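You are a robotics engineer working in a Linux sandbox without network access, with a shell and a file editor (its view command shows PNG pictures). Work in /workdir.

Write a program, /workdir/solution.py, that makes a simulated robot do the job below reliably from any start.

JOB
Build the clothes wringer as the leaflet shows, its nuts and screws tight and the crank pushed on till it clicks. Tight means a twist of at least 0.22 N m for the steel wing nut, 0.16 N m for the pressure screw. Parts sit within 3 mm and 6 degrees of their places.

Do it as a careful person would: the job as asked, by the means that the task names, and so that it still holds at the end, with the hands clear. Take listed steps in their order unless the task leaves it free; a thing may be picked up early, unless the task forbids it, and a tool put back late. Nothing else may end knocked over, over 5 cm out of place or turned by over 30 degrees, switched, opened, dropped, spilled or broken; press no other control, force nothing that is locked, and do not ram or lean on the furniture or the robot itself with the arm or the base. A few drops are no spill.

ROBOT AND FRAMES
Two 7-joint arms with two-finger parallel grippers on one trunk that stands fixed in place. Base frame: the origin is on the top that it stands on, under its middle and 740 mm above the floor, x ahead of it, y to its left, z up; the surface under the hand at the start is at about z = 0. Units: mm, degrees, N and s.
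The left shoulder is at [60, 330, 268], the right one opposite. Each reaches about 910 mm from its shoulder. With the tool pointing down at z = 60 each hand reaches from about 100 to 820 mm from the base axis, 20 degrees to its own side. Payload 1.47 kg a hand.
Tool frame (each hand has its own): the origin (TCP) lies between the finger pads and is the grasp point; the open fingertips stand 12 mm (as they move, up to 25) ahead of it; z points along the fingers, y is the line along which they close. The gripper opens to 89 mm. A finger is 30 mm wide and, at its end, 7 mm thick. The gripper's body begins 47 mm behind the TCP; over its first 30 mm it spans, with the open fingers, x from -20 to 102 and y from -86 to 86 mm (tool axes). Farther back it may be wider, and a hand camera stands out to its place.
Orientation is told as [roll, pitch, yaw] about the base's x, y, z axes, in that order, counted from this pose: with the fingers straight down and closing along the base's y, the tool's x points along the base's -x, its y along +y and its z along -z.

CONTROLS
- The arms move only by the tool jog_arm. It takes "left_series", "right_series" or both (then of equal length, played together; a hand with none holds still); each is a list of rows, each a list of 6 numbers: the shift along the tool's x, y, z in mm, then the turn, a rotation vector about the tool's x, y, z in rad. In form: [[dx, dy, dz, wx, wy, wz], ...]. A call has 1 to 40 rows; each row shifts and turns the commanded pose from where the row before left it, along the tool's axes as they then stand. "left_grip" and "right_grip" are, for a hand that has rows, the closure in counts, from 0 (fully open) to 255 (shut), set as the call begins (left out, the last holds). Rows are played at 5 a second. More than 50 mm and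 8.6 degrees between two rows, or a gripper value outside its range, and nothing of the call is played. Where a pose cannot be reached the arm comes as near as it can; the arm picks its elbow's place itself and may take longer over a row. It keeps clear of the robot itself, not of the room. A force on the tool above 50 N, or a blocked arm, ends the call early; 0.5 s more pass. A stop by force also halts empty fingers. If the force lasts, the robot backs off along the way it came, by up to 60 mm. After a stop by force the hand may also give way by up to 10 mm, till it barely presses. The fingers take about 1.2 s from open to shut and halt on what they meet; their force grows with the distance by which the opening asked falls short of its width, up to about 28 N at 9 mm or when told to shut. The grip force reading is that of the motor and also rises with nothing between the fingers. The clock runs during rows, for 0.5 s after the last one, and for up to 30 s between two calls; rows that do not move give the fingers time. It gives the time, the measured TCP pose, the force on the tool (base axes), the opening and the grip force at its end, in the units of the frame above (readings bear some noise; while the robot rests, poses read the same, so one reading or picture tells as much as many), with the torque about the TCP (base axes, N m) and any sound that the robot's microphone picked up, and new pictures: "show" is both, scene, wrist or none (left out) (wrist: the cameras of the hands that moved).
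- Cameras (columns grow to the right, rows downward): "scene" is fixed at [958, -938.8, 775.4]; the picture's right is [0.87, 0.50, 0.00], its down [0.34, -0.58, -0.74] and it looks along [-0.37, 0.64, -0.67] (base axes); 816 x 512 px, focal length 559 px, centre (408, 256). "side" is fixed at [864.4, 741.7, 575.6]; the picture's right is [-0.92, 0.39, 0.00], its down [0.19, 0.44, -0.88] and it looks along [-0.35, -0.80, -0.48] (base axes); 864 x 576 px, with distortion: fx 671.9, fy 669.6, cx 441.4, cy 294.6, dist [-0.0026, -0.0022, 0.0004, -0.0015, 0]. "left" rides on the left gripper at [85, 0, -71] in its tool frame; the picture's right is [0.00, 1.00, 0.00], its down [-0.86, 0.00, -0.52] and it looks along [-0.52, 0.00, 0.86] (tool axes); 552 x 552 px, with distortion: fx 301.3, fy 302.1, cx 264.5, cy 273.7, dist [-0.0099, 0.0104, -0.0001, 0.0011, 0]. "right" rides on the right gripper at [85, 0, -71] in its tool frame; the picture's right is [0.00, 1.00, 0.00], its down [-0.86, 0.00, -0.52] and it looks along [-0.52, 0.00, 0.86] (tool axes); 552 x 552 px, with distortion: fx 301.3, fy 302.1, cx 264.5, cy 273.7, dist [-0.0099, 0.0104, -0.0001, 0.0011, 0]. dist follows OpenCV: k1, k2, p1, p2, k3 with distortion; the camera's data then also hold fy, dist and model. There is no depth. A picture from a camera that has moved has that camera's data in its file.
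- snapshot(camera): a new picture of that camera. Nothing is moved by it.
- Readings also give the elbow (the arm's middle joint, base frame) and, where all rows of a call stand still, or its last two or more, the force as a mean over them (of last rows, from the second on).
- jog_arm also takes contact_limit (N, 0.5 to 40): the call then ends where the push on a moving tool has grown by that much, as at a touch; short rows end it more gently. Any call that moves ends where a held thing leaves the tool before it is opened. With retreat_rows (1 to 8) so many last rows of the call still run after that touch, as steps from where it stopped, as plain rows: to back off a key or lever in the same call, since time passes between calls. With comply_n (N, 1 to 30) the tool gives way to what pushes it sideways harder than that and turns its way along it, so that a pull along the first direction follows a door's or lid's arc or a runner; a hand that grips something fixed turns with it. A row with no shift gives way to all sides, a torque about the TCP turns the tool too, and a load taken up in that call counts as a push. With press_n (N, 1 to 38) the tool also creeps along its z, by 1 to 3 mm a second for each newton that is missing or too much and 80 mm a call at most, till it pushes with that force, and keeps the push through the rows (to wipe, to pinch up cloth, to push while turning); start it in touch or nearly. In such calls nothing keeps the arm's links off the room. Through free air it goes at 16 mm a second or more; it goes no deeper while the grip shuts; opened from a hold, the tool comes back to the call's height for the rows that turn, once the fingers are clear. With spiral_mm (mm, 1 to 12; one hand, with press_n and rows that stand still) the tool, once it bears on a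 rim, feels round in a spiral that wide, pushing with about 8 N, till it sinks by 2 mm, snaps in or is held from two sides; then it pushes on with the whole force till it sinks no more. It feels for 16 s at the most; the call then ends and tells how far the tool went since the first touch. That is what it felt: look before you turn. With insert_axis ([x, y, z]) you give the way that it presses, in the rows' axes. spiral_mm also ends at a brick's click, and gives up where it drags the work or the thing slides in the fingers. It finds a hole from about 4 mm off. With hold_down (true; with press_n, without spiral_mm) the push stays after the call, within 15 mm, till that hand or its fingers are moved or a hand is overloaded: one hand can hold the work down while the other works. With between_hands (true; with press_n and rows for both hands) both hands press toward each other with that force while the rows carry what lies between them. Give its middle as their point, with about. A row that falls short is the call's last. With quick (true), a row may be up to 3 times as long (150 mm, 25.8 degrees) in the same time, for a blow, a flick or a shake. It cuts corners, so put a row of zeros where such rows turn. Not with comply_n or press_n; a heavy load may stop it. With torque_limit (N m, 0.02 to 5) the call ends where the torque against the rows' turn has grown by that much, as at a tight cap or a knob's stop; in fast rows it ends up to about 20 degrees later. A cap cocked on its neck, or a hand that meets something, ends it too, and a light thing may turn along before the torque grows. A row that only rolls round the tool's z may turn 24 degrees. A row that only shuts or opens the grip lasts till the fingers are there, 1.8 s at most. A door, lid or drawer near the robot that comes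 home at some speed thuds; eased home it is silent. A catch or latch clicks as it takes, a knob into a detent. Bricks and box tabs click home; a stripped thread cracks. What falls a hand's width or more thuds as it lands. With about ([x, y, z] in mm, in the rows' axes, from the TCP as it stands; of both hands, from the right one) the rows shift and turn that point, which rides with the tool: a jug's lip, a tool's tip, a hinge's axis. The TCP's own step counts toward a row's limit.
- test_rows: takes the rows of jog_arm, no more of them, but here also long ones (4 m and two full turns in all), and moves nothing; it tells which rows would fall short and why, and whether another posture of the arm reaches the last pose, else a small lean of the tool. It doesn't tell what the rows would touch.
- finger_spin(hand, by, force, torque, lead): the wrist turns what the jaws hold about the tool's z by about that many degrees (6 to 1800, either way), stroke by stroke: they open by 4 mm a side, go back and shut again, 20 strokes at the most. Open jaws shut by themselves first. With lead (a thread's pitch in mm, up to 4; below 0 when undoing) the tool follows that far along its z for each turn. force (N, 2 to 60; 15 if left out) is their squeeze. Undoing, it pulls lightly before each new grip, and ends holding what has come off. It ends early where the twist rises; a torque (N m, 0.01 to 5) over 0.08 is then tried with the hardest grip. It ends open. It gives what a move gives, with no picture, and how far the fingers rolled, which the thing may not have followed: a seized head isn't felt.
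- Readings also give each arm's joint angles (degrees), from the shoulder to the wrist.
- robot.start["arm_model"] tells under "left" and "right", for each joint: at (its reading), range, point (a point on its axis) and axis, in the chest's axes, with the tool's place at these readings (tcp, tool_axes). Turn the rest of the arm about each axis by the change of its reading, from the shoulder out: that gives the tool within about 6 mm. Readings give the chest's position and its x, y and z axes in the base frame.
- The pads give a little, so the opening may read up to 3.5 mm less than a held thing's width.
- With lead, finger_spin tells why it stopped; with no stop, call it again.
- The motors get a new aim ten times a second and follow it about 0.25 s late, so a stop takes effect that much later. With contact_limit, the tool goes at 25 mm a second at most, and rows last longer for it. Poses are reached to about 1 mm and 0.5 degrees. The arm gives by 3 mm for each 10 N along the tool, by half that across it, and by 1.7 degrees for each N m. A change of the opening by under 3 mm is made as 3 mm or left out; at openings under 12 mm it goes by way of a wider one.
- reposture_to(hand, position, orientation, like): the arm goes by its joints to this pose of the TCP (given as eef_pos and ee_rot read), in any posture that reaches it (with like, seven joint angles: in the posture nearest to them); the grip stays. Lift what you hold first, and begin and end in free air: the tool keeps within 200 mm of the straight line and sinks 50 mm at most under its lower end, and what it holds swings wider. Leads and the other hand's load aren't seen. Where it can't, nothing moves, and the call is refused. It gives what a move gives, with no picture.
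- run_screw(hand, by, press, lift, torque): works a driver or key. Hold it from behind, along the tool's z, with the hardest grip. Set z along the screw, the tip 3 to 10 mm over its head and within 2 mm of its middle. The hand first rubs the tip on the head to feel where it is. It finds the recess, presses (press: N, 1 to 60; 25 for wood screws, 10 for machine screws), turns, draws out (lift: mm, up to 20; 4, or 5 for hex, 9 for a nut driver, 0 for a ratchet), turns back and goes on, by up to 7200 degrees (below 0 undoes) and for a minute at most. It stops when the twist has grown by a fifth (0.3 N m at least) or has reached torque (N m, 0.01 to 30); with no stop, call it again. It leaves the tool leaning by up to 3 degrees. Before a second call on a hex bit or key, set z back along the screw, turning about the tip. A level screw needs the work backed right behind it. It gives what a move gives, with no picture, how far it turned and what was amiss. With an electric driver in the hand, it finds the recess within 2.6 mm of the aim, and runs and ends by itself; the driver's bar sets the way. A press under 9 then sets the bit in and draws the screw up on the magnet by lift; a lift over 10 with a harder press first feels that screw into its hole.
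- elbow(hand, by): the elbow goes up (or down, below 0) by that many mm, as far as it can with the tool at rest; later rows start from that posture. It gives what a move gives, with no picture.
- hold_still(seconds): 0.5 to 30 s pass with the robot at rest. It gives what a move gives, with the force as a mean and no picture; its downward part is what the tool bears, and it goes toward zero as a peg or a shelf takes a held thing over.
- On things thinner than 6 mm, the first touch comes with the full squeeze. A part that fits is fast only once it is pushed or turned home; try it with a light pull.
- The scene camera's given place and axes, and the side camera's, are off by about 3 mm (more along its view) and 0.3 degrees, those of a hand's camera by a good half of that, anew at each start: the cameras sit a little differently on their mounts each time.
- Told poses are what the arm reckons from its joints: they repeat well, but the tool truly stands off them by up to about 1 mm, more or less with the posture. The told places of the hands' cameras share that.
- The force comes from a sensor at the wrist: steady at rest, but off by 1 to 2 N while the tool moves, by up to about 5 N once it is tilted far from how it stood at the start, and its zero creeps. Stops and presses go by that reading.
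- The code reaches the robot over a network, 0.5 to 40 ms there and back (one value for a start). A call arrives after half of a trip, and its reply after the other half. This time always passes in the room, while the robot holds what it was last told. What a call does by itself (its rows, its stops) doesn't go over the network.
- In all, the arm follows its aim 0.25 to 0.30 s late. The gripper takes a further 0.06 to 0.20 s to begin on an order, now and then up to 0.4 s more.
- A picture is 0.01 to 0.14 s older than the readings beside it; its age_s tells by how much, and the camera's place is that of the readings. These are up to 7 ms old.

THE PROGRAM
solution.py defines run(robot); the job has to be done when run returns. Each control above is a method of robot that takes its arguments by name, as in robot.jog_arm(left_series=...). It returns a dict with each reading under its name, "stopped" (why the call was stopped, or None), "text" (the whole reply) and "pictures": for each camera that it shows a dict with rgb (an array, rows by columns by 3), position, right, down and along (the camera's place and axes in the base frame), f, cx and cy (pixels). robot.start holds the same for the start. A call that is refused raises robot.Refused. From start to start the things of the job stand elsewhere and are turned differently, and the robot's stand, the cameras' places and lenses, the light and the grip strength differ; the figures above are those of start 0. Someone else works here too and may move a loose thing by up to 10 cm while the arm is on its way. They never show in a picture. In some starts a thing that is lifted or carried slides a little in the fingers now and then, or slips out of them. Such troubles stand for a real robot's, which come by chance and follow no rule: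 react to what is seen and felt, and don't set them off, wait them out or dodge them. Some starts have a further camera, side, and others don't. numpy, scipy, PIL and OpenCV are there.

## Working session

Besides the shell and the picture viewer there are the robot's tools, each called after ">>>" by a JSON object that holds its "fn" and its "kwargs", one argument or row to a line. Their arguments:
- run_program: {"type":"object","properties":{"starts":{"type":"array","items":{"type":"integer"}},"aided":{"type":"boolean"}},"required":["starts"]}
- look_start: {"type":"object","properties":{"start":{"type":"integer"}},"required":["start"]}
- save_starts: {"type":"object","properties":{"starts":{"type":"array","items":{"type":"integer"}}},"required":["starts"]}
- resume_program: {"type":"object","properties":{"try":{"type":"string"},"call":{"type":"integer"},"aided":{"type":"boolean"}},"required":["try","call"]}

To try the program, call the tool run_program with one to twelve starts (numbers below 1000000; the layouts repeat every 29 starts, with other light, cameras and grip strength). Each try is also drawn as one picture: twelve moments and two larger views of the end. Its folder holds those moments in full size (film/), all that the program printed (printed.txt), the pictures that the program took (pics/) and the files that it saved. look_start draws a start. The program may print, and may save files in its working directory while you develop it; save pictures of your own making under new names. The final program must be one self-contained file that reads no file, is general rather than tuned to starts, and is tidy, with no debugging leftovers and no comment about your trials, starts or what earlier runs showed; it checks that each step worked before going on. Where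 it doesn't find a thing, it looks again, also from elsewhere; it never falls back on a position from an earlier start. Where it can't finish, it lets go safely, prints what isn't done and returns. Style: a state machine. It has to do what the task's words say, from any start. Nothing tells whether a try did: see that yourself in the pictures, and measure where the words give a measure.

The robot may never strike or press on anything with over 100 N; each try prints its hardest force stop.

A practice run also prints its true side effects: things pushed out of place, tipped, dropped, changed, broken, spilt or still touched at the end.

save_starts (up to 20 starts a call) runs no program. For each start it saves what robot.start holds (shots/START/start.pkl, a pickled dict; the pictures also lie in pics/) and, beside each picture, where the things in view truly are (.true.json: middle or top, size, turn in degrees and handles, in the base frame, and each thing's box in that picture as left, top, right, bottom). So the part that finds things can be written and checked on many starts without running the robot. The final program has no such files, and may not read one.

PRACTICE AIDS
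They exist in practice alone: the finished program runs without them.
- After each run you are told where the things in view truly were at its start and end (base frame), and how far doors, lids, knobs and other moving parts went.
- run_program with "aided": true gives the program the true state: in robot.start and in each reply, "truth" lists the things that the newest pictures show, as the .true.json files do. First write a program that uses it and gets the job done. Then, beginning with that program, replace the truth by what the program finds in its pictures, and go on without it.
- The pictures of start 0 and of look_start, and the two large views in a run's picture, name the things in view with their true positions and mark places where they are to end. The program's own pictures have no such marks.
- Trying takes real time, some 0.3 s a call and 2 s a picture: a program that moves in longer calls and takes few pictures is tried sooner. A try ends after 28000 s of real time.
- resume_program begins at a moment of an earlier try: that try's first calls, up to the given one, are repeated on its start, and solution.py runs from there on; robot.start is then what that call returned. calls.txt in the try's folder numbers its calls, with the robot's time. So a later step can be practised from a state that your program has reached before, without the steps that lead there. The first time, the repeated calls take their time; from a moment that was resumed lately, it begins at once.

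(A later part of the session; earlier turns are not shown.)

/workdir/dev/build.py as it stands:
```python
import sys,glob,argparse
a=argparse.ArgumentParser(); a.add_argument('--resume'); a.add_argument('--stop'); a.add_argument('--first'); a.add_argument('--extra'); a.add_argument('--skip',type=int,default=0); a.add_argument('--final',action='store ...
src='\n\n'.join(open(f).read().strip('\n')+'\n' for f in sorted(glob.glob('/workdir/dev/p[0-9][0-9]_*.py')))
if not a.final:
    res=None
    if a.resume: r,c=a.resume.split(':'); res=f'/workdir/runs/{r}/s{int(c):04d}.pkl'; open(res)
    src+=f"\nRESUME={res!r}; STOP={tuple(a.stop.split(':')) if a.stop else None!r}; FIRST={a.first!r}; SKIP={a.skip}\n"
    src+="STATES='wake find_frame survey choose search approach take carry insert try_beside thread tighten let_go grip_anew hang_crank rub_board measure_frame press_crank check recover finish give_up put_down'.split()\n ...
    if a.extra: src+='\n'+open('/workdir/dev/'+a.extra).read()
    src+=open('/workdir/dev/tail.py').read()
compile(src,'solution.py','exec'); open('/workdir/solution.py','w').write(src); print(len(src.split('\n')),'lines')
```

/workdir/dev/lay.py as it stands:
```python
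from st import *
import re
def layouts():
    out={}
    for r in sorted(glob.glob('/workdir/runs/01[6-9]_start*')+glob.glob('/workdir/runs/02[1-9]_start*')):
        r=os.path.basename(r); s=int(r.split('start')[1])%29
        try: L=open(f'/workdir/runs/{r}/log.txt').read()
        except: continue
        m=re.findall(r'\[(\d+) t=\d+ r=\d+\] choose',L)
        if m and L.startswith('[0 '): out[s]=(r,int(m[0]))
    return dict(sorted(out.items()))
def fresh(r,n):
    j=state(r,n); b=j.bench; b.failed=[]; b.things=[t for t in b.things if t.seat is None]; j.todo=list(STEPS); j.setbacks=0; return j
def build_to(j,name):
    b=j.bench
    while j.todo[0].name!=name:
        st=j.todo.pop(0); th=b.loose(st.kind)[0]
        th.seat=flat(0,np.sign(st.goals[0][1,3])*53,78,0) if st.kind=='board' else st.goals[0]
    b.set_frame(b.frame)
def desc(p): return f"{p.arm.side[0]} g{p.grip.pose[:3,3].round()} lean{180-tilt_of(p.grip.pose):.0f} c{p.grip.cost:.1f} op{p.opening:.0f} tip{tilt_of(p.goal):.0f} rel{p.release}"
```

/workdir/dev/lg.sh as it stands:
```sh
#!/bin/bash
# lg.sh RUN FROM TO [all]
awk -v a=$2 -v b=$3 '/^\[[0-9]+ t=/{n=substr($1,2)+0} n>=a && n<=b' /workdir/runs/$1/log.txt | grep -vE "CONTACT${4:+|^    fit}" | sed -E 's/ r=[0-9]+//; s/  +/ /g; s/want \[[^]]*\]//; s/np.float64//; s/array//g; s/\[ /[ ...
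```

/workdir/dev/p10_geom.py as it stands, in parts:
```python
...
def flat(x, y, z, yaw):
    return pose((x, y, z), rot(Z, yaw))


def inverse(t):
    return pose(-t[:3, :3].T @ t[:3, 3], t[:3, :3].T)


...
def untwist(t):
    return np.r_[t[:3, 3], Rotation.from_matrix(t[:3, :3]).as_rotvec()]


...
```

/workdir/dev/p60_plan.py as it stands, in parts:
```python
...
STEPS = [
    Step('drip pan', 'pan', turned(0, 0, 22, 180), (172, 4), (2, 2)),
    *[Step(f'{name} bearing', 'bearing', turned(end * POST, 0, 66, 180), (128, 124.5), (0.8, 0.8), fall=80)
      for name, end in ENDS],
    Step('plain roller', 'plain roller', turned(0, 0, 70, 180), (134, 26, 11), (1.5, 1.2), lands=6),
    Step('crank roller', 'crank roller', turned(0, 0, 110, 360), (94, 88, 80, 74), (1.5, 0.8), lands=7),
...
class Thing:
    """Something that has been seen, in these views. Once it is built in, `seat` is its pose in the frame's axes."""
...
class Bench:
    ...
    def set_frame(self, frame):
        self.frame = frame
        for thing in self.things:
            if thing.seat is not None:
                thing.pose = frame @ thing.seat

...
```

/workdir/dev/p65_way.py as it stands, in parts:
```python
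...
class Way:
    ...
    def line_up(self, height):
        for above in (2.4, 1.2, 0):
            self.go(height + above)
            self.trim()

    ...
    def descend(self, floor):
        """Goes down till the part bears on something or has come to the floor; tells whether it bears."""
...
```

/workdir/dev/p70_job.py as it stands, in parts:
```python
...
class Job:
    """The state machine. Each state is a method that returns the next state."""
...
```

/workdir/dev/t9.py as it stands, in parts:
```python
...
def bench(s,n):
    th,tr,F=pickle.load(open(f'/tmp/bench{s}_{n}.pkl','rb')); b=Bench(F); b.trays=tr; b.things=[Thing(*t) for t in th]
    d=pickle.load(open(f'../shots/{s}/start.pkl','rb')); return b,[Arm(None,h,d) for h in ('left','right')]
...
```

```bash
cd /workdir/dev; cat p30_parts.py; cat p10_geom.py
```

```text
# ---------------------------------------------------------------- the kit

POST = 118.0
SIDES = (1, -1)
TRAY_FLOOR, TRAY_RIBS, TRAY_RIM = 4.0, 14.0, 16.0


def frame_shape():
    solids = [box((-140, 140), (-75, 75), (0, 12), 'green')]
    for end in SIDES:
        thick = (end * POST - 12, end * POST + 12)
        solids += [box((-90, 90), (end * 27, end * 31), (12, 16), 'green'),
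                   box(thick, (-13, 13), (12, 56), 'green'),
                   Cylinder((end * POST, -end * 20), 3, 2, 184, 208)]
        for side in SIDES:
            wing = [(side * 27, 72), (side * 68, 72), (side * 68, 65), (side * 27, 25)]
            solids += [box(thick, (side * 13, side * 27), (12, 184), 'green'),
                       Prism(wing, 0, end * POST - 6, end * POST + 6, 'green'),
                       Cylinder((end * POST, side * 53), 2.5, 2, 72, 82)]
    return Shape(solids, rounding=1.8)


def pan_shape():
    walls = [box((-104, 104), (side * 23.1, side * 24.6), (-10, 10), 'grey') for side in SIDES]
    walls += [box((side * 102.5, side * 104), (-23.1, 23.1), (-10, 10), 'grey') for side in SIDES]
    return Shape(walls + [box((-102.5, 102.5), (-23.1, 23.1), (-10, -8.5), 'grey')], rounding=0.5)


def bearing_shape():
    solids = [box((-12.8, 12.8), (-6, 6), (-10, -0.7), 'brass')]
    for side in SIDES:
        solids.append(box((-12.8, 12.8), (side * 6, side * 12.2), (-10, 10), 'brass'))
        for end in SIDES:
            solids.append(box((end * 12.8, end * 16.5), (side * 6, side * 19), (-6.5, 10), 'brass'))
        solids.append(box((side * 12.8, side * 16.5), (-6, 6), (-6.5, -0.7), 'brass'))
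    return Shape(solids, spacing=3, rounding=1.3)


def saddle_shape():
    flanges = [box((end * 12.8, end * 16.5), (-19, 19), (-10, 0.3), 'brown') for end in SIDES]
    return Shape([box((-12.8, 12.8), (-12.4, 12.4), (-14, 0.3), 'brown'), Cylinder((0, 0), 4, 2, 0.3, 13, 'brown')]
                 + flanges, spacing=3, rounding=0.8)


def roller_shape(cranked):
    solids = [Cylinder((0, 0), 20, 0, -100, 100, 'white')]
    for end in SIDES:
        if cranked:
            solids += [Cylinder((0, 0), 14, 0, end * 100, end * 104.5, 'brass'),
                       Cylinder((0, 0), 12.2, 0, end * 107, end * 129, 'brass')]
        solids.append(Cylinder((0, 0), 5, 0, end * 100, 163 if cranked and end > 0 else end * 136))
    return Shape(solids, rounding=2.5)


def plank_shape(half_width, half_height, holes):
    marks = [hole(x, y, side * half_height, radius, side) for x, y, radius in holes for side in SIDES]
    return Shape([box((-130, 130), (-half_width, half_width), (-half_height, half_height), 'wood')], marks)


def bar_shape():
    tongues = [box((end * 105, end * 130), (-12.4, 12.4), (-6, 6), 'green') for end in SIDES]
    return Shape([box((-105, 105), (-16, 16), (-6, 6), 'green')] + tongues)


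def spring_shape():
    return Shape([Cylinder((0, 0), 8.4, 2, 0, 24)], [hole(0, 0, 23, 5.9), hole(0, 0, 1, 5.9, -1)], 3, 1.5,
                 ring_of('dark', 3.3, 22.5) + ring_of('steel', 7.2, 23))


def nut_shape():
    wings = [Prism([(3, side * 8), (12, side * 18), (19, side * 18), (19, side * 13), (8, side * 5)], 1, -1.75, 1.75)
             for side in SIDES]
    spots = [('steel', (side * x, 0, x + 2)) for side in SIDES for x in (10, 12, 14, 16)]
    return Shape([Cylinder((0, 0), 8, 2, 0, 8)] + wings, [hole(0, 0, 8, 3)], 2, spots=spots + ring_of('steel', 5.5, 8))


def screw_shape():
    return Shape([box((-18, 18), (-3.7, 3.7), (32, 50), 'red'), Cylinder((0, 0), 8, 2, 24.5, 32, 'red'),
                  Cylinder((0, 0), 4, 2, 0, 24.5)], spacing=3, rounding=1.0)


def crank_shape():
    return Shape([Cylinder((0, 0), 10.6, 0, -18.6, 6.3, 'green'), box((-5, 5), (10, 75.3), (-5, 5), 'green'),
                  Cylinder((70.3, 0), 11, 0, 5.5, 66, 'orange')], spacing=4)


def tray_shape(x, y, ribs=()):
    walls = [box((-x, x), (side * (y - 4.5), side * y), (0, TRAY_RIM)) for side in SIDES]
    walls += [box((side * (x - 4.5), side * x), (-y, y), (0, TRAY_RIM)) for side in SIDES]
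    return Shape(walls + [box((-x, x), (-y, y), (0, TRAY_FLOOR)), *ribs])


FRAME = frame_shape()
LARGE_TRAY = tray_shape(165, 140, [box((end * 80, end * 88), (87, 129), (0, TRAY_RIBS)) for end in SIDES])
SMALL_TRAY = tray_shape(62, 144.5)
SHAPES = {
    'frame': FRAME,
    'pan': pan_shape(),
    'bearing': bearing_shape(),
    'plain roller': roller_shape(False),
    'crank roller': roller_shape(True),
    'saddle': saddle_shape(),
    'spring': spring_shape(),
    'bar': bar_shape(),
    'beam': plank_shape(27, 8, [(end * POST, -end * 20, 3.5) for end in SIDES] + [(end * 58, 0, 4.2) for end in SIDES]),
    'nut': nut_shape(),
    'screw': screw_shape(),
    'board': plank_shape(22, 6, [(end * POST, 0, 3.6) for end in SIDES]),
    'crank': crank_shape(),
}


# ---------------------------------------------------------------- the hand

CAMERA = pose((85, 0, -71), np.array([[0, 1, 0], [-0.8557, 0, -0.5175], [-0.5175, 0, 0.8557]]).T)


def fingertip(opening):
    """How far the fingertips stand ahead of the tool's origin."""
    return float(np.sqrt(55 ** 2 - (opening / 2 - 9) ** 2) - 30.04)


def closure(opening):
    return int(round(np.interp(opening, (0, 3.2, 7.6, 16, 26, 36.8, 46.8, 58, 68, 78.8, 88.8),
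                               (255, 245, 230, 210, 180, 150, 120, 90, 60, 30, 0))))


@functools.lru_cache(maxsize=None)
def hand_shape(opening, whole=True):
    """The gripper at an opening in whole mm; if not whole, only as much as its own camera sees."""
    tip, pad = fingertip(opening), opening / 2
    knuckle = np.interp(opening, (0, 33, 44, 89), (53, 67, 70.5, 87))
    solids = [box((-28, 28), (-48, 48), (-85, -45)) if whole else box((-24, 24), (-90, 90), (-85, -49.5))]
    for side in SIDES:
        link = [(side * pad, tip - 40), (side * (pad + 22), tip - 40), (side * (pad + 30), tip - 55), (0, -50)]
        solids += [box((-15.5, 15.5), (side * pad, side * (pad + 7)), (tip - 11, tip)),
                   box((-15.5, 15.5), (side * pad, side * (pad + 14)), (tip - 40, tip - 11)),
                   Prism(link[:3] + [(side * min(pad + 4, 20), -47)], 0, -15, 15),
                   box((-8, 8), (side * 30, side * knuckle), (tip - 78, tip - 58))]
    if whole:
        solids += [box((-37, 37), (-48, 48), (-120, -85)), Cylinder((0, 0), 46, 2, -285, -120),
                   box((-57, -31), (-16, 16), (-118, -80)), box((75, 112), (-13, 13), (-96, -62)),
                   box((28, 75), (-13, 13), (-110, -80))]
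    return Shape(solids)
import functools
import itertools
import re
from dataclasses import dataclass

import cv2
import numpy as np
from scipy import fft
from scipy.spatial.transform import Rotation

X, Y, Z = np.eye(3)
DOWN = np.diag([-1.0, 1.0, -1.0])


# ---------------------------------------------------------------- poses

def rot(axis, degrees):
    return Rotation.from_rotvec(np.radians(degrees) * np.asarray(axis, float)).as_matrix()


def pose(position=(0, 0, 0), rotation=None):
    result = np.eye(4)
    result[:3, 3] = position
    if rotation is not None:
        result[:3, :3] = rotation
    return result


def flat(x, y, z, yaw):
    return pose((x, y, z), rot(Z, yaw))


def inverse(t):
    return pose(-t[:3, :3].T @ t[:3, 3], t[:3, :3].T)


def apply(t, points):
    return np.asarray(points, float) @ t[:3, :3].T + t[:3, 3]


def shifted(t, offset):
    return pose(t[:3, 3] + offset, t[:3, :3])


def twist(step):
    """The pose for a small shift (mm) and turn (rad)."""
    return pose(step[:3], Rotation.from_rotvec(step[3:]).as_matrix())


def untwist(t):
    return np.r_[t[:3, 3], Rotation.from_matrix(t[:3, :3]).as_rotvec()]


def yaw_of(t):
    return float(np.degrees(np.arctan2(t[1, 0], t[0, 0])))


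def tilt_of(t):
    return float(np.degrees(np.arccos(np.clip(t[2, 2], -1, 1))))


def wrap(degrees, period=360.0):
    return (degrees + period / 2) % period - period / 2


def gap(a, b):
    """Distance (mm) and angle (degrees) between two poses."""
    step = untwist(inverse(a) @ b)
    return float(np.linalg.norm(step[:3])), float(np.degrees(np.linalg.norm(step[3:])))


def unit(v):
    v = np.asarray(v, float)
    return v / np.maximum(np.linalg.norm(v, axis=-1, keepdims=True), 1e-9)
```

```bash
cd /workdir/dev; cat > x2.py <<'EOF'
import os
START = int(os.getcwd().split('start')[-1].split('_')[0]) if 'start' in os.getcwd() else 0
CR = 'bearing roller board crank'
SUB = {26: CR, 13: 'bearing roller crank', 0: 'board', 1: 'board', 3: 'board', 9: 'board'}
T_MAX = 800
def EXTRA(job):
    job.todo = [s for s in STEPS if s.kind.split()[-1] in SUB.get(START, 'board').split()]
_choose = Job.choose
HOOK = dict(mf=False)
def _ch(s):
    if s.todo and s.todo[0].kind == 'board' and not any(t.kind == 'bar' and t.seat is not None for t in s.bench.things):
        have = [t.kind for t in s.bench.things if t.seat is not None]
        s.bench.things += [Thing(t.kind, s.bench.frame @ t.goals[0], t.goals[0]) for t in STEPS if t.kind in ('crank roller', 'bar', 'beam') and t.kind not in have]
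    if s.todo and s.todo[0].kind == 'crank' and START == 13 and not HOOK['mf']:
        HOOK['mf'] = True; s.frame_known = False; HOOK['old'] = s.bench.frame
        s.bench.set_frame(s.bench.frame @ flat(5, -6, 0, 2))
    elif 'old' in HOOK:
        print('    MEASURED minus old', untwist(inverse(HOOK.pop('old')) @ s.bench.frame) * [1, 1, 1, 57.3, 57.3, 57.3])
    return _choose(s)
Job.choose = _ch
_insert = Job.insert
def _ins(s):
    if s.step.kind == 'board' and s.step.lasting and START in (0, 1, 3, 9) and (s.step.name) not in HOOK:
        HOOK[s.step.name] = 1
        w = s.way; a = {0: 1.0, 1: -1.0, 3: 1.3, 9: -1.3}[START]
        d = np.array([0, a, a * (1 if START in (0, 1) else -1)])
        w.wanted = w.wanted + d; w.asked = w.asked + d
        w.line_up(s.step.rims[0] + 2)
        w.descend(0)
        return s.let_go
    return _insert(s)
Job.insert = _ins
EOF
python build.py --extra x2.py
```

```text
2256 lines
```

>>> {"fn": "run_program", "kwargs": {
  "starts": [0,1,3,9,13,26],
  "aided": true
}}

```text
start 0: the program ran to its end; ended at 517 s after 173 calls; force stops 0; side effects: none; picture: runs/021_start0/film.png
truly, at the start (base frame, mm): wringer frame middle [462.0, -173.0, 104.0], turned 94.0 degrees; drip pan middle [535.0, 45.0, 14.0], turned -178.0 degrees; plain roller middle [525.0, -376.0, 24.0], turned 90.0 degrees; crank roller middle [525.0, -448.0, 24.0], turned 90.0 degrees; brass bearing middle [640.0, -515.0, 14.0], turned 90.0 degrees; saddle block middle [508.0, -512.0, 18.0], turned -130.0 degrees; coil spring middle [605.0, -167.0, 16.0], turned 88.0 degrees; feed board middle [553.0, -598.0, 21.0], turned 12.0 degrees; brass bearing middle [565.0, -515.0, 14.0], turned 90.0 degrees; saddle block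 middle [387.0, -511.0, 18.0], turned 114.0 degrees; coil spring middle [665.0, -169.0, 16.0], turned 88.0 degrees; feed board middle [569.0, 269.0, 22.0], turned 178.0 degrees; pressure bar middle [532.0, 114.0, 20.0], turned -178.0 degrees; top beam middle [530.0, 183.0, 22.0], turned -178.0 degrees; steel wing nut middle [661.0, -281.0, 14.0], turned 88.0 degrees; pressure screw middle [603.0, -279.0, 29.0], turned 88.0 degrees
truly, at the end (base frame, mm): wringer frame middle [462.0, -173.0, 104.0], turned 94.0 degrees; drip pan middle [535.0, 45.0, 14.0], turned -178.0 degrees; plain roller middle [525.0, -376.0, 24.0], turned 90.0 degrees; crank roller middle [525.0, -448.0, 24.0], turned 90.0 degrees; brass bearing middle [640.0, -515.0, 14.0], turned 90.0 degrees; saddle block middle [508.0, -512.0, 18.0], turned -130.0 degrees; coil spring middle [605.0, -167.0, 16.0], turned 88.0 degrees; feed board middle [513.0, -171.0, 84.0], turned 94.0 degrees; brass bearing middle [565.0, -515.0, 14.0], turned 90.0 degrees; saddle block middle [387.0, -511.0, 18.0], turned 114.0 degrees; coil spring middle [665.0, -169.0, 16.0], turned 88.0 degrees; feed board middle [410.0, -176.0, 78.0], turned 94.0 degrees; pressure bar middle [532.0, 114.0, 20.0], turned -178.0 degrees; top beam middle [530.0, 183.0, 22.0], turned -178.0 degrees; steel wing nut middle [661.0, -281.0, 14.0], turned 88.0 degrees; pressure screw middle [603.0, -279.0, 29.0], turned 88.0 degrees
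END ('finish', 'far feed board') calls 173 t 516.8 real 1987

start 1: the program ran to its end; ended at 246 s after 84 calls; force stops 0; side effects: none; picture: runs/021_start1/film.png
truly, at the start (base frame, mm): wringer frame middle [446.0, -176.0, 104.0], turned 87.0 degrees; drip pan middle [525.0, 43.0, 14.0], turned -180.0 degrees; plain roller middle [531.0, -377.0, 24.0], turned 90.0 degrees; crank roller middle [531.0, -449.0, 24.0], turned 90.0 degrees; brass bearing middle [646.0, -518.0, 14.0], turned 90.0 degrees; saddle block middle [513.0, -510.0, 18.0], turned -95.0 degrees; coil spring middle [603.0, -165.0, 16.0], turned 93.0 degrees; feed board middle [531.0, -583.0, 20.0], turned -180.0 degrees; brass bearing middle [571.0, -518.0, 14.0], turned 90.0 degrees; saddle block middle [455.0, -521.0, 18.0], turned 8.0 degrees; coil spring middle [663.0, -163.0, 16.0], turned 93.0 degrees; feed board middle [592.0, 248.0, 19.0], turned 0.0 degrees; pressure bar middle [525.0, 112.0, 20.0], turned -180.0 degrees; top beam middle [525.0, 181.0, 22.0], turned -180.0 degrees; steel wing nut middle [668.0, -274.0, 14.0], turned 93.0 degrees; pressure screw middle [610.0, -277.0, 29.0], turned 93.0 degrees
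truly, at the end (base frame, mm): wringer frame middle [446.0, -176.0, 104.0], turned 87.0 degrees; drip pan middle [525.0, 43.0, 14.0], turned -180.0 degrees; plain roller middle [531.0, -377.0, 24.0], turned 90.0 degrees; crank roller middle [531.0, -449.0, 24.0], turned 90.0 degrees; brass bearing middle [646.0, -518.0, 14.0], turned 90.0 degrees; saddle block middle [513.0, -510.0, 18.0], turned -95.0 degrees; coil spring middle [603.0, -165.0, 16.0], turned 93.0 degrees; feed board middle [394.0, -173.0, 78.0], turned -93.0 degrees; brass bearing middle [571.0, -518.0, 14.0], turned 90.0 degrees; saddle block middle [455.0, -521.0, 18.0], turned 8.0 degrees; coil spring middle [663.0, -163.0, 16.0], turned 93.0 degrees; feed board middle [592.0, 248.0, 19.0], turned 0.0 degrees; pressure bar middle [525.0, 112.0, 20.0], turned -180.0 degrees; top beam middle [525.0, 181.0, 22.0], turned -180.0 degrees; steel wing nut middle [668.0, -274.0, 14.0], turned 93.0 degrees; pressure screw middle [610.0, -277.0, 29.0], turned 93.0 degrees
END ('finish', 'far feed board') calls 84 t 245.8 real 805

start 3: the program ran to its end; ended at 242 s after 116 calls; force stops 0; side effects: none; picture: runs/021_start3/film.png
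truly, at the start (base frame, mm): wringer frame middle [453.0, -207.0, 104.0], turned 89.0 degrees; drip pan middle [493.0, 25.0, 14.0], turned 174.0 degrees; plain roller middle [524.0, -427.0, 24.0], turned 95.0 degrees; crank roller middle [530.0, -499.0, 24.0], turned 95.0 degrees; brass bearing middle [651.0, -557.0, 14.0], turned 95.0 degrees; saddle block middle [497.0, -571.0, 18.0], turned 95.0 degrees; coil spring middle [604.0, -195.0, 16.0], turned 94.0 degrees; feed board middle [542.0, -632.0, 20.0], turned -175.0 degrees; brass bearing middle [576.0, -564.0, 14.0], turned 95.0 degrees; saddle block middle [422.0, -577.0, 18.0], turned 95.0 degrees; coil spring middle [664.0, -191.0, 16.0], turned 94.0 degrees; feed board middle [535.0, 228.0, 20.0], turned 177.0 degrees; pressure bar middle [529.0, 87.0, 20.0], turned 177.0 degrees; top beam middle [532.0, 155.0, 22.0], turned 177.0 degrees; steel wing nut middle [671.0, -303.0, 14.0], turned 94.0 degrees; pressure screw middle [613.0, -306.0, 29.0], turned 94.0 degrees
truly, at the end (base frame, mm): wringer frame middle [453.0, -207.0, 104.0], turned 89.0 degrees; drip pan middle [493.0, 25.0, 14.0], turned 174.0 degrees; plain roller middle [524.0, -427.0, 24.0], turned 95.0 degrees; crank roller middle [530.0, -499.0, 24.0], turned 95.0 degrees; brass bearing middle [651.0, -557.0, 14.0], turned 95.0 degrees; saddle block middle [497.0, -571.0, 18.0], turned 95.0 degrees; coil spring middle [604.0, -195.0, 16.0], turned 94.0 degrees; feed board middle [506.0, -208.0, 78.0], turned 89.0 degrees; brass bearing middle [576.0, -564.0, 14.0], turned 95.0 degrees; saddle block middle [422.0, -577.0, 18.0], turned 95.0 degrees; coil spring middle [664.0, -191.0, 16.0], turned 94.0 degrees; feed board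 middle [400.0, -207.0, 78.0], turned 89.0 degrees; pressure bar middle [529.0, 87.0, 20.0], turned 177.0 degrees; top beam middle [532.0, 155.0, 22.0], turned 177.0 degrees; steel wing nut middle [671.0, -303.0, 14.0], turned 94.0 degrees; pressure screw middle [613.0, -306.0, 29.0], turned 94.0 degrees
END ('finish', None) calls 116 t 242.1 real 834

start 9: the program ran to its end; ended at 536 s after 178 calls; force stops 0; side effects: none; picture: runs/021_start9/film.png
truly, at the start (base frame, mm): wringer frame middle [444.0, -219.0, 104.0], turned 90.0 degrees; drip pan middle [535.0, -3.0, 14.0], turned 180.0 degrees; plain roller middle [536.0, -416.0, 24.0], turned 91.0 degrees; crank roller middle [536.0, -488.0, 24.0], turned 91.0 degrees; brass bearing middle [652.0, -555.0, 14.0], turned 91.0 degrees; saddle block middle [497.0, -557.0, 18.0], turned 91.0 degrees; coil spring middle [600.0, -208.0, 16.0], turned 90.0 degrees; feed board middle [538.0, -621.0, 20.0], turned -179.0 degrees; brass bearing middle [577.0, -556.0, 14.0], turned 91.0 degrees; saddle block middle [422.0, -557.0, 18.0], turned 91.0 degrees; coil spring middle [660.0, -208.0, 16.0], turned 90.0 degrees; feed board middle [536.0, 208.0, 20.0], turned 180.0 degrees; pressure bar middle [535.0, 66.0, 20.0], turned 180.0 degrees; top beam middle [536.0, 135.0, 22.0], turned 180.0 degrees; steel wing nut middle [660.0, -320.0, 14.0], turned 90.0 degrees; pressure screw middle [602.0, -320.0, 29.0], turned 90.0 degrees
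truly, at the end (base frame, mm): wringer frame middle [444.0, -219.0, 104.0], turned 90.0 degrees; drip pan middle [535.0, -3.0, 14.0], turned 180.0 degrees; plain roller middle [536.0, -416.0, 24.0], turned 91.0 degrees; crank roller middle [536.0, -488.0, 24.0], turned 91.0 degrees; brass bearing middle [652.0, -555.0, 14.0], turned 91.0 degrees; saddle block middle [497.0, -557.0, 18.0], turned 91.0 degrees; coil spring middle [600.0, -208.0, 16.0], turned 90.0 degrees; feed board middle [494.0, -219.0, 84.0], turned 91.0 degrees; brass bearing middle [577.0, -556.0, 14.0], turned 91.0 degrees; saddle block middle [422.0, -557.0, 18.0], turned 91.0 degrees; coil spring middle [660.0, -208.0, 16.0], turned 90.0 degrees; feed board middle [391.0, -219.0, 78.0], turned 90.0 degrees; pressure bar middle [535.0, 66.0, 20.0], turned 180.0 degrees; top beam middle [536.0, 135.0, 22.0], turned 180.0 degrees; steel wing nut middle [660.0, -320.0, 14.0], turned 90.0 degrees; pressure screw middle [602.0, -320.0, 29.0], turned 90.0 degrees
END ('finish', 'far feed board') calls 178 t 536.3 real 2019

start 13: the program ran to its end; ended at 459 s after 215 calls; force stops 0; side effects: none; picture: runs/021_start13/film.png
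truly, at the start (base frame, mm): wringer frame middle [452.0, -219.0, 104.0], turned 92.0 degrees; drip pan middle [516.0, 8.0, 14.0], turned 174.0 degrees; plain roller middle [544.0, -426.0, 24.0], turned 88.0 degrees; crank roller middle [541.0, -498.0, 24.0], turned 88.0 degrees; brass bearing middle [654.0, -570.0, 14.0], turned 88.0 degrees; saddle block middle [517.0, -555.0, 18.0], turned 15.0 degrees; coil spring middle [600.0, -208.0, 16.0], turned 90.0 degrees; feed board middle [537.0, -632.0, 20.0], turned 178.0 degrees; brass bearing middle [579.0, -568.0, 14.0], turned 88.0 degrees; saddle block middle [424.0, -563.0, 18.0], turned 88.0 degrees; coil spring middle [660.0, -208.0, 16.0], turned 90.0 degrees; feed board middle [538.0, 218.0, 20.0], turned 174.0 degrees; pressure bar middle [523.0, 76.0, 20.0], turned 174.0 degrees; top beam middle [531.0, 145.0, 22.0], turned 174.0 degrees; steel wing nut middle [660.0, -320.0, 14.0], turned 90.0 degrees; pressure screw middle [602.0, -320.0, 29.0], turned 90.0 degrees
truly, at the end (base frame, mm): wringer frame middle [452.0, -219.0, 104.0], turned 92.0 degrees; drip pan middle [516.0, 8.0, 14.0], turned 174.0 degrees; plain roller middle [453.0, -221.0, 70.0], turned -178.0 degrees; crank roller middle [451.0, -208.0, 110.0], turned -178.0 degrees; brass bearing middle [447.0, -102.0, 66.0], turned 92.0 degrees; saddle block middle [517.0, -555.0, 18.0], turned 15.0 degrees; coil spring middle [600.0, -208.0, 16.0], turned 90.0 degrees; feed board middle [537.0, -631.0, 20.0], turned 178.0 degrees; brass bearing middle [457.0, -338.0, 66.0], turned 92.0 degrees; saddle block middle [424.0, -563.0, 18.0], turned 88.0 degrees; coil spring middle [660.0, -208.0, 16.0], turned 90.0 degrees; feed board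 middle [538.0, 218.0, 20.0], turned 174.0 degrees; pressure bar middle [523.0, 76.0, 20.0], turned 174.0 degrees; top beam middle [531.0, 145.0, 22.0], turned 174.0 degrees; steel wing nut middle [660.0, -320.0, 14.0], turned 90.0 degrees; pressure screw middle [602.0, -320.0, 29.0], turned 90.0 degrees
END ('finish', None) calls 215 t 458.7 real 1628

start 26: the program ran to its end; ended at 569 s after 277 calls; force stops 0; side effects: none; picture: runs/021_start26/film.png
truly, at the start (base frame, mm): wringer frame middle [472.0, -199.0, 104.0], turned 88.0 degrees; drip pan middle [542.0, 16.0, 14.0], turned -176.0 degrees; plain roller middle [535.0, -424.0, 24.0], turned 85.0 degrees; crank roller middle [529.0, -496.0, 24.0], turned 85.0 degrees; brass bearing middle [622.0, -576.0, 14.0], turned -2.0 degrees; saddle block middle [466.0, -550.0, 18.0], turned -31.0 degrees; coil spring middle [600.0, -208.0, 16.0], turned 90.0 degrees; feed board middle [480.0, -643.0, 22.0], turned 169.0 degrees; brass bearing middle [563.0, -568.0, 14.0], turned 85.0 degrees; saddle block middle [409.0, -555.0, 18.0], turned 85.0 degrees; coil spring middle [660.0, -208.0, 16.0], turned 90.0 degrees; feed board middle [529.0, 226.0, 20.0], turned -176.0 degrees; pressure bar middle [538.0, 84.0, 20.0], turned -176.0 degrees; top beam middle [534.0, 153.0, 22.0], turned -176.0 degrees; steel wing nut middle [660.0, -320.0, 14.0], turned 90.0 degrees; pressure screw middle [602.0, -320.0, 29.0], turned 90.0 degrees
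truly, at the end (base frame, mm): wringer frame middle [472.0, -199.0, 104.0], turned 88.0 degrees; drip pan middle [542.0, 16.0, 14.0], turned -176.0 degrees; plain roller middle [472.0, -200.0, 70.0], turned 178.0 degrees; crank roller middle [472.0, -187.0, 110.0], turned 178.0 degrees; brass bearing middle [476.0, -82.0, 66.0], turned 88.0 degrees; saddle block middle [466.0, -551.0, 18.0], turned -31.0 degrees; coil spring middle [600.0, -208.0, 16.0], turned 90.0 degrees; feed board middle [525.0, -200.0, 78.0], turned 88.0 degrees; brass bearing middle [467.0, -318.0, 66.0], turned 88.0 degrees; saddle block middle [409.0, -555.0, 18.0], turned 85.0 degrees; coil spring middle [660.0, -208.0, 16.0], turned 90.0 degrees; feed board middle [419.0, -196.0, 78.0], turned 88.0 degrees; pressure bar middle [538.0, 84.0, 20.0], turned -176.0 degrees; top beam middle [534.0, 153.0, 22.0], turned -176.0 degrees; steel wing nut middle [660.0, -320.0, 14.0], turned 90.0 degrees; pressure screw middle [602.0, -320.0, 29.0], turned 90.0 degrees
END ('finish', None) calls 277 t 569.4 real 2392
```

```bash
cd /workdir/dev; grep -E "^\[|Setback|INSPECT|TRUTH|does not|Not done" ../runs/021_start0/log.txt | cut -c1-190 | sed -n 1,140p
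```

```text
[0 t=0 r=0] wake: near feed board 
[4 t=10 r=32] find_frame: near feed board 
[6 t=10 r=38] survey: near feed board 
[26 t=80 r=295] choose: near feed board 
[26 t=80 r=295] approach: near feed board ('left', array([-20.  ,  -3.67,  15.27]), np.float64(0.0), 59.6, 0.0, True, 20)
    TRUTH board in frame [ 433.5 -135.5   21.8] yaw 178.0 tilt 0 minus mine [ 0.5 -0.  -0.2] frame err [-0.6 -0.4] 93.8
[31 t=99 r=343] take: near feed board 
[34 t=105 r=359] carry: near feed board (45.6, array([-0.1 , -0.2 , -0.9 ,  0.02,  0.02, -0.01]))
[41 t=118 r=408] insert: near feed board 
[48 t=128 r=445] let_go: near feed board 
[50 t=131 r=454] check: near feed board 
    INSPECT near feed board like 1.04 [-0.1  -0.44  0.06 -0.3  -0.08 -0.13]
    TRUTH board in frame [ 0.2 52.8 77.9] yaw 94.0 tilt 0 minus mine [ 0.2  0.2 -0.1] frame err [-0.6 -0.4] 93.8
[53 t=140 r=480] choose: far feed board 
[53 t=140 r=481] approach: far feed board ('right', array([-20.  ,  -3.67,  15.27]), np.float64(0.0), 59.6, 0.0, True, 20)
    TRUTH board in frame [-430.5  -61.8   21.3] yaw 12.0 tilt 2 minus mine [-1.6 -0.4 -1. ] frame err [-0.6 -0.4] 93.8
[58 t=148 r=504] take: far feed board 
[61 t=154 r=524] carry: far feed board (45.6, array([-0.3 ,  0.2 , -0.7 , -0.04, -0.04, -0.02]))
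[68 t=167 r=572] insert: far feed board 
[74 t=175 r=601] let_go: far feed board 
[76 t=178 r=612] check: far feed board 
    INSPECT far feed board like 0.89 [ 0.86  2.46  4.09  0.78 -2.71  0.89]
    TRUTH board in frame [ -0.7 -50.4  84. ] yaw 94.0 tilt 3 minus mine [0.5 0.9 1.8] frame err [-0.6 -0.4] 93.8
[80 t=185 r=634] rub_board: far feed board 
[87 t=214 r=731] check: far feed board 
    INSPECT far feed board like 1.16 [ 1.22  1.32  5.74  0.16 -2.75  0.9 ]
    TRUTH board in frame [ -1.7 -50.3  84. ] yaw 94.0 tilt 3 minus mine [-0.6 -0.5  0.1] frame err [-0.6 -0.4] 93.8
[89 t=218 r=743] rub_board: far feed board 
[96 t=246 r=855] check: far feed board 
    INSPECT far feed board like 1.08 [ 0.83  2.45  4.9   0.49 -2.65  1.2 ]
    TRUTH board in frame [ -1.7 -50.3  84. ] yaw 94.0 tilt 3 minus mine [ 0.5 -0.   0.9] frame err [-0.6 -0.4] 93.8
[98 t=250 r=870] rub_board: far feed board 
[105 t=279 r=984] check: far feed board 
    INSPECT far feed board like 0.91 [ 0.38  3.05  4.41  0.73 -2.52  1.28]
    TRUTH board in frame [ -1.7 -50.3  84. ] yaw 94.0 tilt 3 minus mine [1.1 0.5 1.4] frame err [-0.6 -0.4] 93.8
[107 t=283 r=998] rub_board: far feed board 
[114 t=311 r=1103] check: far feed board 
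    INSPECT far feed board like 1.02 [ 0.62  2.84  4.62  0.62 -2.52  1.25]
    TRUTH board in frame [ -1.7 -50.3  84. ] yaw 94.0 tilt 3 minus mine [0.9 0.2 1.2] frame err [-0.6 -0.4] 93.8
[116 t=315 r=1116] rub_board: far feed board 
[123 t=344 r=1205] check: far feed board 
    INSPECT far feed board like 0.96 [ 0.57  3.    4.48  0.75 -2.5   1.26]
    TRUTH board in frame [ -1.7 -50.3  84. ] yaw 94.0 tilt 3 minus mine [1.  0.3 1.4] frame err [-0.6 -0.4] 93.8
[125 t=348 r=1219] rub_board: far feed board 
[132 t=376 r=1351] check: far feed board 
    INSPECT far feed board like 1.13 [ 0.8   2.54  5.24  0.37 -2.64  1.18]
    TRUTH board in frame [ -1.7 -50.3  84. ] yaw 94.0 tilt 3 minus mine [0.6 0.  0.6] frame err [-0.6 -0.4] 93.8
[134 t=380 r=1367] rub_board: far feed board 
[141 t=409 r=1479] check: far feed board 
    INSPECT far feed board like 1.05 [ 0.61  2.6   4.84  0.58 -2.55  1.22]
    TRUTH board in frame [ -1.7 -50.3  84. ] yaw 94.0 tilt 3 minus mine [0.6 0.2 1. ] frame err [-0.6 -0.4] 93.8
[143 t=413 r=1492] rub_board: far feed board 
[150 t=441 r=1588] check: far feed board 
    INSPECT far feed board like 0.98 [ 0.73  2.79  4.49  0.58 -2.54  1.23]
    TRUTH board in frame [ -1.7 -50.3  84. ] yaw 94.0 tilt 3 minus mine [0.8 0.1 1.4] frame err [-0.6 -0.4] 93.8
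[152 t=445 r=1602] rub_board: far feed board 
[159 t=474 r=1763] check: far feed board 
    INSPECT far feed board like 1.17 [ 1.06  2.03  5.78  0.17 -2.79  1.06]
    TRUTH board in frame [ -1.7 -50.3  84. ] yaw 94.0 tilt 3 minus mine [ 0.1 -0.3  0.1] frame err [-0.6 -0.4] 93.8
[163 t=480 r=1792] rub_board: far feed board 
[170 t=508 r=1949] check: far feed board 
    INSPECT far feed board like 1.17 [ 1.06  2.1   5.89  0.13 -2.68  1.12]
    TRUTH board in frame [ -1.7 -50.3  84. ] yaw 94.0 tilt 3 minus mine [ 0.2 -0.3 -0. ] frame err [-0.6 -0.4] 93.8
[172 t=513 r=1972] finish: far feed board 
Not done: far feed board
```

```bash
cd /workdir/dev; grep -E "^\[|Setback|INSPECT|TRUTH|does not|Not done|is to be" ../runs/021_start1/log.txt | cut -c1-190 | sed -n 1,100p
```

```text
[0 t=0 r=0] wake: near feed board 
[4 t=10 r=29] find_frame: near feed board 
[6 t=11 r=34] survey: near feed board 
[26 t=81 r=281] choose: near feed board 
[26 t=81 r=282] approach: near feed board ('right', array([20.  ,  3.67, 15.27]), np.float64(0.6), 59.6, 0.0, True, 20)
    TRUTH board in frame [-402.6 -105.3   20. ] yaw -180.0 tilt 0 minus mine [-1.5 -0.7 -0.3] frame err [-0.1 -0.3] 87.1
[30 t=98 r=322] take: near feed board 
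[33 t=104 r=342] carry: near feed board (45.3, array([ 0.2 ,  0.  , -1.4 , -0.02,  0.01, -0.01]))
[40 t=116 r=389] insert: near feed board 
[45 t=123 r=413] let_go: near feed board 
[47 t=126 r=423] check: near feed board 
    INSPECT near feed board like 1.02 [ 0.38 -0.35  0.13  0.13  0.01 -0.  ]
    TRUTH board in frame [ 0.  52.1 78. ] yaw -93.0 tilt 0 minus mine [0.9 0.  0. ] frame err [-0.1 -0.3] 87.1
[49 t=129 r=432] choose: far feed board 
[49 t=129 r=434] search: far feed board 
[52 t=138 r=460] choose: far feed board 
[52 t=138 r=461] search: far feed board 
[54 t=143 r=476] choose: far feed board 
[54 t=143 r=476] search: far feed board 
[57 t=151 r=503] choose: far feed board 
[57 t=151 r=503] search: far feed board 
[59 t=158 r=523] choose: far feed board 
[59 t=158 r=523] search: far feed board 
[62 t=168 r=553] choose: far feed board 
[62 t=168 r=553] search: far feed board 
[65 t=178 r=585] choose: far feed board 
[65 t=178 r=585] search: far feed board 
[68 t=187 r=615] choose: far feed board 
[68 t=187 r=615] search: far feed board 
[71 t=198 r=650] choose: far feed board 
[71 t=198 r=650] search: far feed board 
[73 t=209 r=682] choose: far feed board 
[73 t=209 r=682] search: far feed board 
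[77 t=222 r=728] choose: far feed board 
[77 t=222 r=728] search: far feed board 
[79 t=227 r=745] choose: far feed board 
[79 t=227 r=745] search: far feed board 
[83 t=240 r=788] choose: far feed board 
[83 t=240 r=788] search: far feed board 
No board is to be found that can be taken.
[83 t=240 r=788] finish: far feed board 
Not done: far feed board
```

```bash
cd /workdir/dev; grep -n "took in" ../runs/021_start1/log.txt | cut -c1-600; ./lg.sh 021_start1 49 60 | head -40; cat lib.py st.py show.py why.py
```

```text
31:    took in [('beam', 1.08, [525.0, 182.0, 22.0]), ('board', 1.03, [593.0, 248.0, 21.0]), ('bar', 0.81, [525.0, 113.0, 20.0]), ('pan', np.float64(1.09), [523.0, 46.0, 14.0]), ('crank', 1.02, [606.0, -117.0, 15.0]), ('screw', 1.69, [607.0, -215.0, 4.0]), ('screw', 1.15, [610.0, -276.0, 4.0]), ('nut', 1.35, [665.0, -214.0, 4.0]), ('nut', 1.04, [668.0, -274.0, 4.0]), ('spring', 0.95, [663.0, -161.0, 4.0]), ('spring', 0.89, [603.0, -164.0, 4.0]), ('board', 0.98, [533.0, -583.0, 20.0]), ('crank roller', 1.03, [519.0, -449.0, 24.0]), ('plain roller', 1.15, [532.0, -376.0, 24.0]), ('saddle', 1.31,
67:    took in [('board', 0.77, [593.0, 249.0, 19.0])] missing []
70:    took in [] missing ['board']
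73:    took in [] missing ['board']
76:    took in [] missing ['board']
79:    took in [] missing ['board']
82:    took in [] missing ['board']
85:    took in [] missing ['board']
88:    took in [] missing ['board']
91:    took in [] missing ['board', 'spring']
96:    took in [('board', 0.66, [607.0, 251.0, 11.0]), ('spring', 0.63, [633.0, 218.0, 4.0])] missing []
99:    took in [] missing ['board']
103:    took in [] missing ['board']
[49 t=129] choose: far feed board 
[49 t=129] search: far feed board 
 took in [('board', 0.77, [593.0, 249.0, 19.0])] missing []
[52 t=138] choose: far feed board 
[52 t=138] search: far feed board 
 took in [] missing ['board']
[54 t=143] choose: far feed board 
[54 t=143] search: far feed board 
 took in [] missing ['board']
[57 t=151] choose: far feed board 
[57 t=151] search: far feed board 
 took in [] missing ['board']
[59 t=158] choose: far feed board 
[59 t=158] search: far feed board 
 took in [] missing ['board']
import glob,pickle,time,os
for _f in sorted(glob.glob('/workdir/dev/p[0-9][0-9]_*.py')): exec(compile(open(_f).read(),_f,'exec'))
from tools import montage
def mk(shot,mount=np.eye(4)): return View(shot['pic'],shot['read'][shot['cam']+'_grip_width'],mount,np.eye(4))
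def draw(v,items,scale=2,margin=None,others=()):
    im=cv2.resize(v.rgb.clip(0,255).astype(np.uint8),None,fx=scale,fy=scale,interpolation=cv2.INTER_CUBIC); al=[]
    for k,(sh,T) in enumerate(items):
        P,_=v.edges(sh,T,others); uv=v.project(apply(T,P)); al.append(uv)
        for u in uv: cv2.circle(im,tuple(((u+.5)*scale*8-4).round().astype(int)),8,[(255,0,255),(0,255,255),(255,255,0)][k%3],-1,cv2.LINE_AA,3)
    al=np.vstack(al) if al else []
    if len(al) and margin is not None:
        a=np.maximum((al.min(0)-margin)*scale,0).astype(int); b=((al.max(0)+margin)*scale).astype(int); im=im[a[1]:b[1],a[0]:b[0]]
    return im
np.set_printoptions(precision=2,suppress=True,linewidth=160)
def view(run,no):
    d=pickle.load(open(f'/workdir/runs/{run}/v{no:04d}.pkl','rb')); return View(d['pic'],d['opening'],d['mount'],d.get('shift',np.eye(4)))
def fits(run): return pickle.load(open(f'/workdir/runs/{run}/fits.pkl','rb'))
def shown(run,no,scale=2,margin=None,plain=False):
    v=view(run,no); im=cv2.resize(v.rgb.clip(0,255).astype(np.uint8),None,fx=scale,fy=scale,interpolation=cv2.INTER_CUBIC); al=[]
    for k,f in enumerate([f for f in fits(run) if f['no']==no and f['kind'] in SHAPES]):
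        P,_=v.edges(SHAPES[f['kind']],f['where'],[(SHAPES[a],b) for a,b in f['others'] if a in SHAPES]); uv=v.project(apply(f['where'],P))
        if f['kind']!='frame' or not al: al.append(uv)
        if not plain:
          for u in uv: cv2.circle(im,tuple(((u+.5)*scale*8-4).round().astype(int)),8,[(255,0,255),(0,255,255),(255,255,0)][k%3],-1,cv2.LINE_AA,3)
    al=np.vstack(al) if al else []
    if len(al) and margin is not None:
        a=np.maximum((al.min(0)-margin)*scale,0).astype(int); b=((al.max(0)+margin)*scale).astype(int); im=im[a[1]:b[1],a[0]:b[0]]
    cv2.putText(im,f'{run[4:]} {no}',(3,14),0,.5,(255,255,0),1)
    return im
from lib import *
def _unplain(o,m):
    if isinstance(o, dict) and '__view' in o: return view(m['run'],int(o['__view'][-8:-4])) if os.path.exists(f"/workdir/runs/{m['run']}/v{o['__view'][-8:-4]}.pkl") else None
    if isinstance(o, dict) and '__cls' in o:
        if id(o) not in m:
            x = object.__new__(globals()[o['__cls']]); m[id(o)] = x
            vars(x).update({k: _unplain(v,m) for k, v in o.items() if k != '__cls'})
        return m[id(o)]
    if isinstance(o, dict): return {k: _unplain(v,m) for k, v in o.items()}
    if isinstance(o, (list, tuple)): return type(o)(_unplain(v,m) for v in o)
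    return o
def state(run,n):
    raw=pickle.load(open(f'/workdir/runs/{run}/s{n:04d}.pkl','rb')); d=_unplain(raw,{'run':run})
    class R: start=d['readings']; Refused=KeyError
    job=Job(R)
    for k, v in d['job'].items():
        if isinstance(v, tuple) and v and isinstance(v[0], str) and v[0] in ('Plan', 'Way'):
            o = object.__new__(globals()[v[0]]); vars(o).update(v[2], arm=getattr(job, v[1])); v = o
        setattr(job, k, v)
    job.todo = [s for s in STEPS if s.name in d['todo']]
    for a in job.arms:
        vars(a).update(d['arms'][a.side]); a.load = a.load and (SHAPES[a.load[0]], a.load[1])
    return job
from lib import *
import argparse
a=argparse.ArgumentParser(); a.add_argument('items',nargs='+'); a.add_argument('-s',type=float,default=1); a.add_argument('-m',type=float); a.add_argument('-c',type=int,default=3); a.add_argument('-p',action='store_true'); a=a.parse_args()
ims=[]
for it in a.items:
    r,ns=it.split(':')
    for n in ns.split(','): ims.append(shown(r,int(n),a.s,a.m,a.p))
montage(ims,a.c,'/workdir/pics/m.png')
from lay import *
import collections
def why(j,th,st):
    b=j.bench; c=collections.Counter()
    for arm in j.arms:
        for g in KINDS[th.kind].grips:
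            tool=th.pose@g.pose; h=hand_shape(int(max(13,g.width+6))); ch=arm.chain; hv=hover(arm,tool)
            if pick_opening(b,arm,th,g): r='OK' + ('' if any(release_height(b,arm,th,g,goal,st) is not None for goal in st.goals) else '-nogoal')
            elif ch.stretch(tool)>.965: r='far'
            elif not 15<ch.winding(tool)<345: r='wind'
            elif ch.solve(tool) is None or ch.solve(hv) is None: r='solve'
            elif not b.reachable(arm,tool) or not b.reachable(arm,hv): r='links'
            else:
                way=[tool,tool@pose((0,0,-30)),shifted(tool@pose((0,0,-30)),Z*35),hv]
                r='+'.join(sorted({k for at in way for k,s in [('tray',b.tray_solids()),('frame',[(FRAME,b.frame)])]+[(o.kind,[(o.shape,o.pose)]) for o in b.things if o is not th] if clearance(h,at,s)<1.2})) or 'room'
            c[arm.side[0]+':'+r]+=1
    return dict(c)
```

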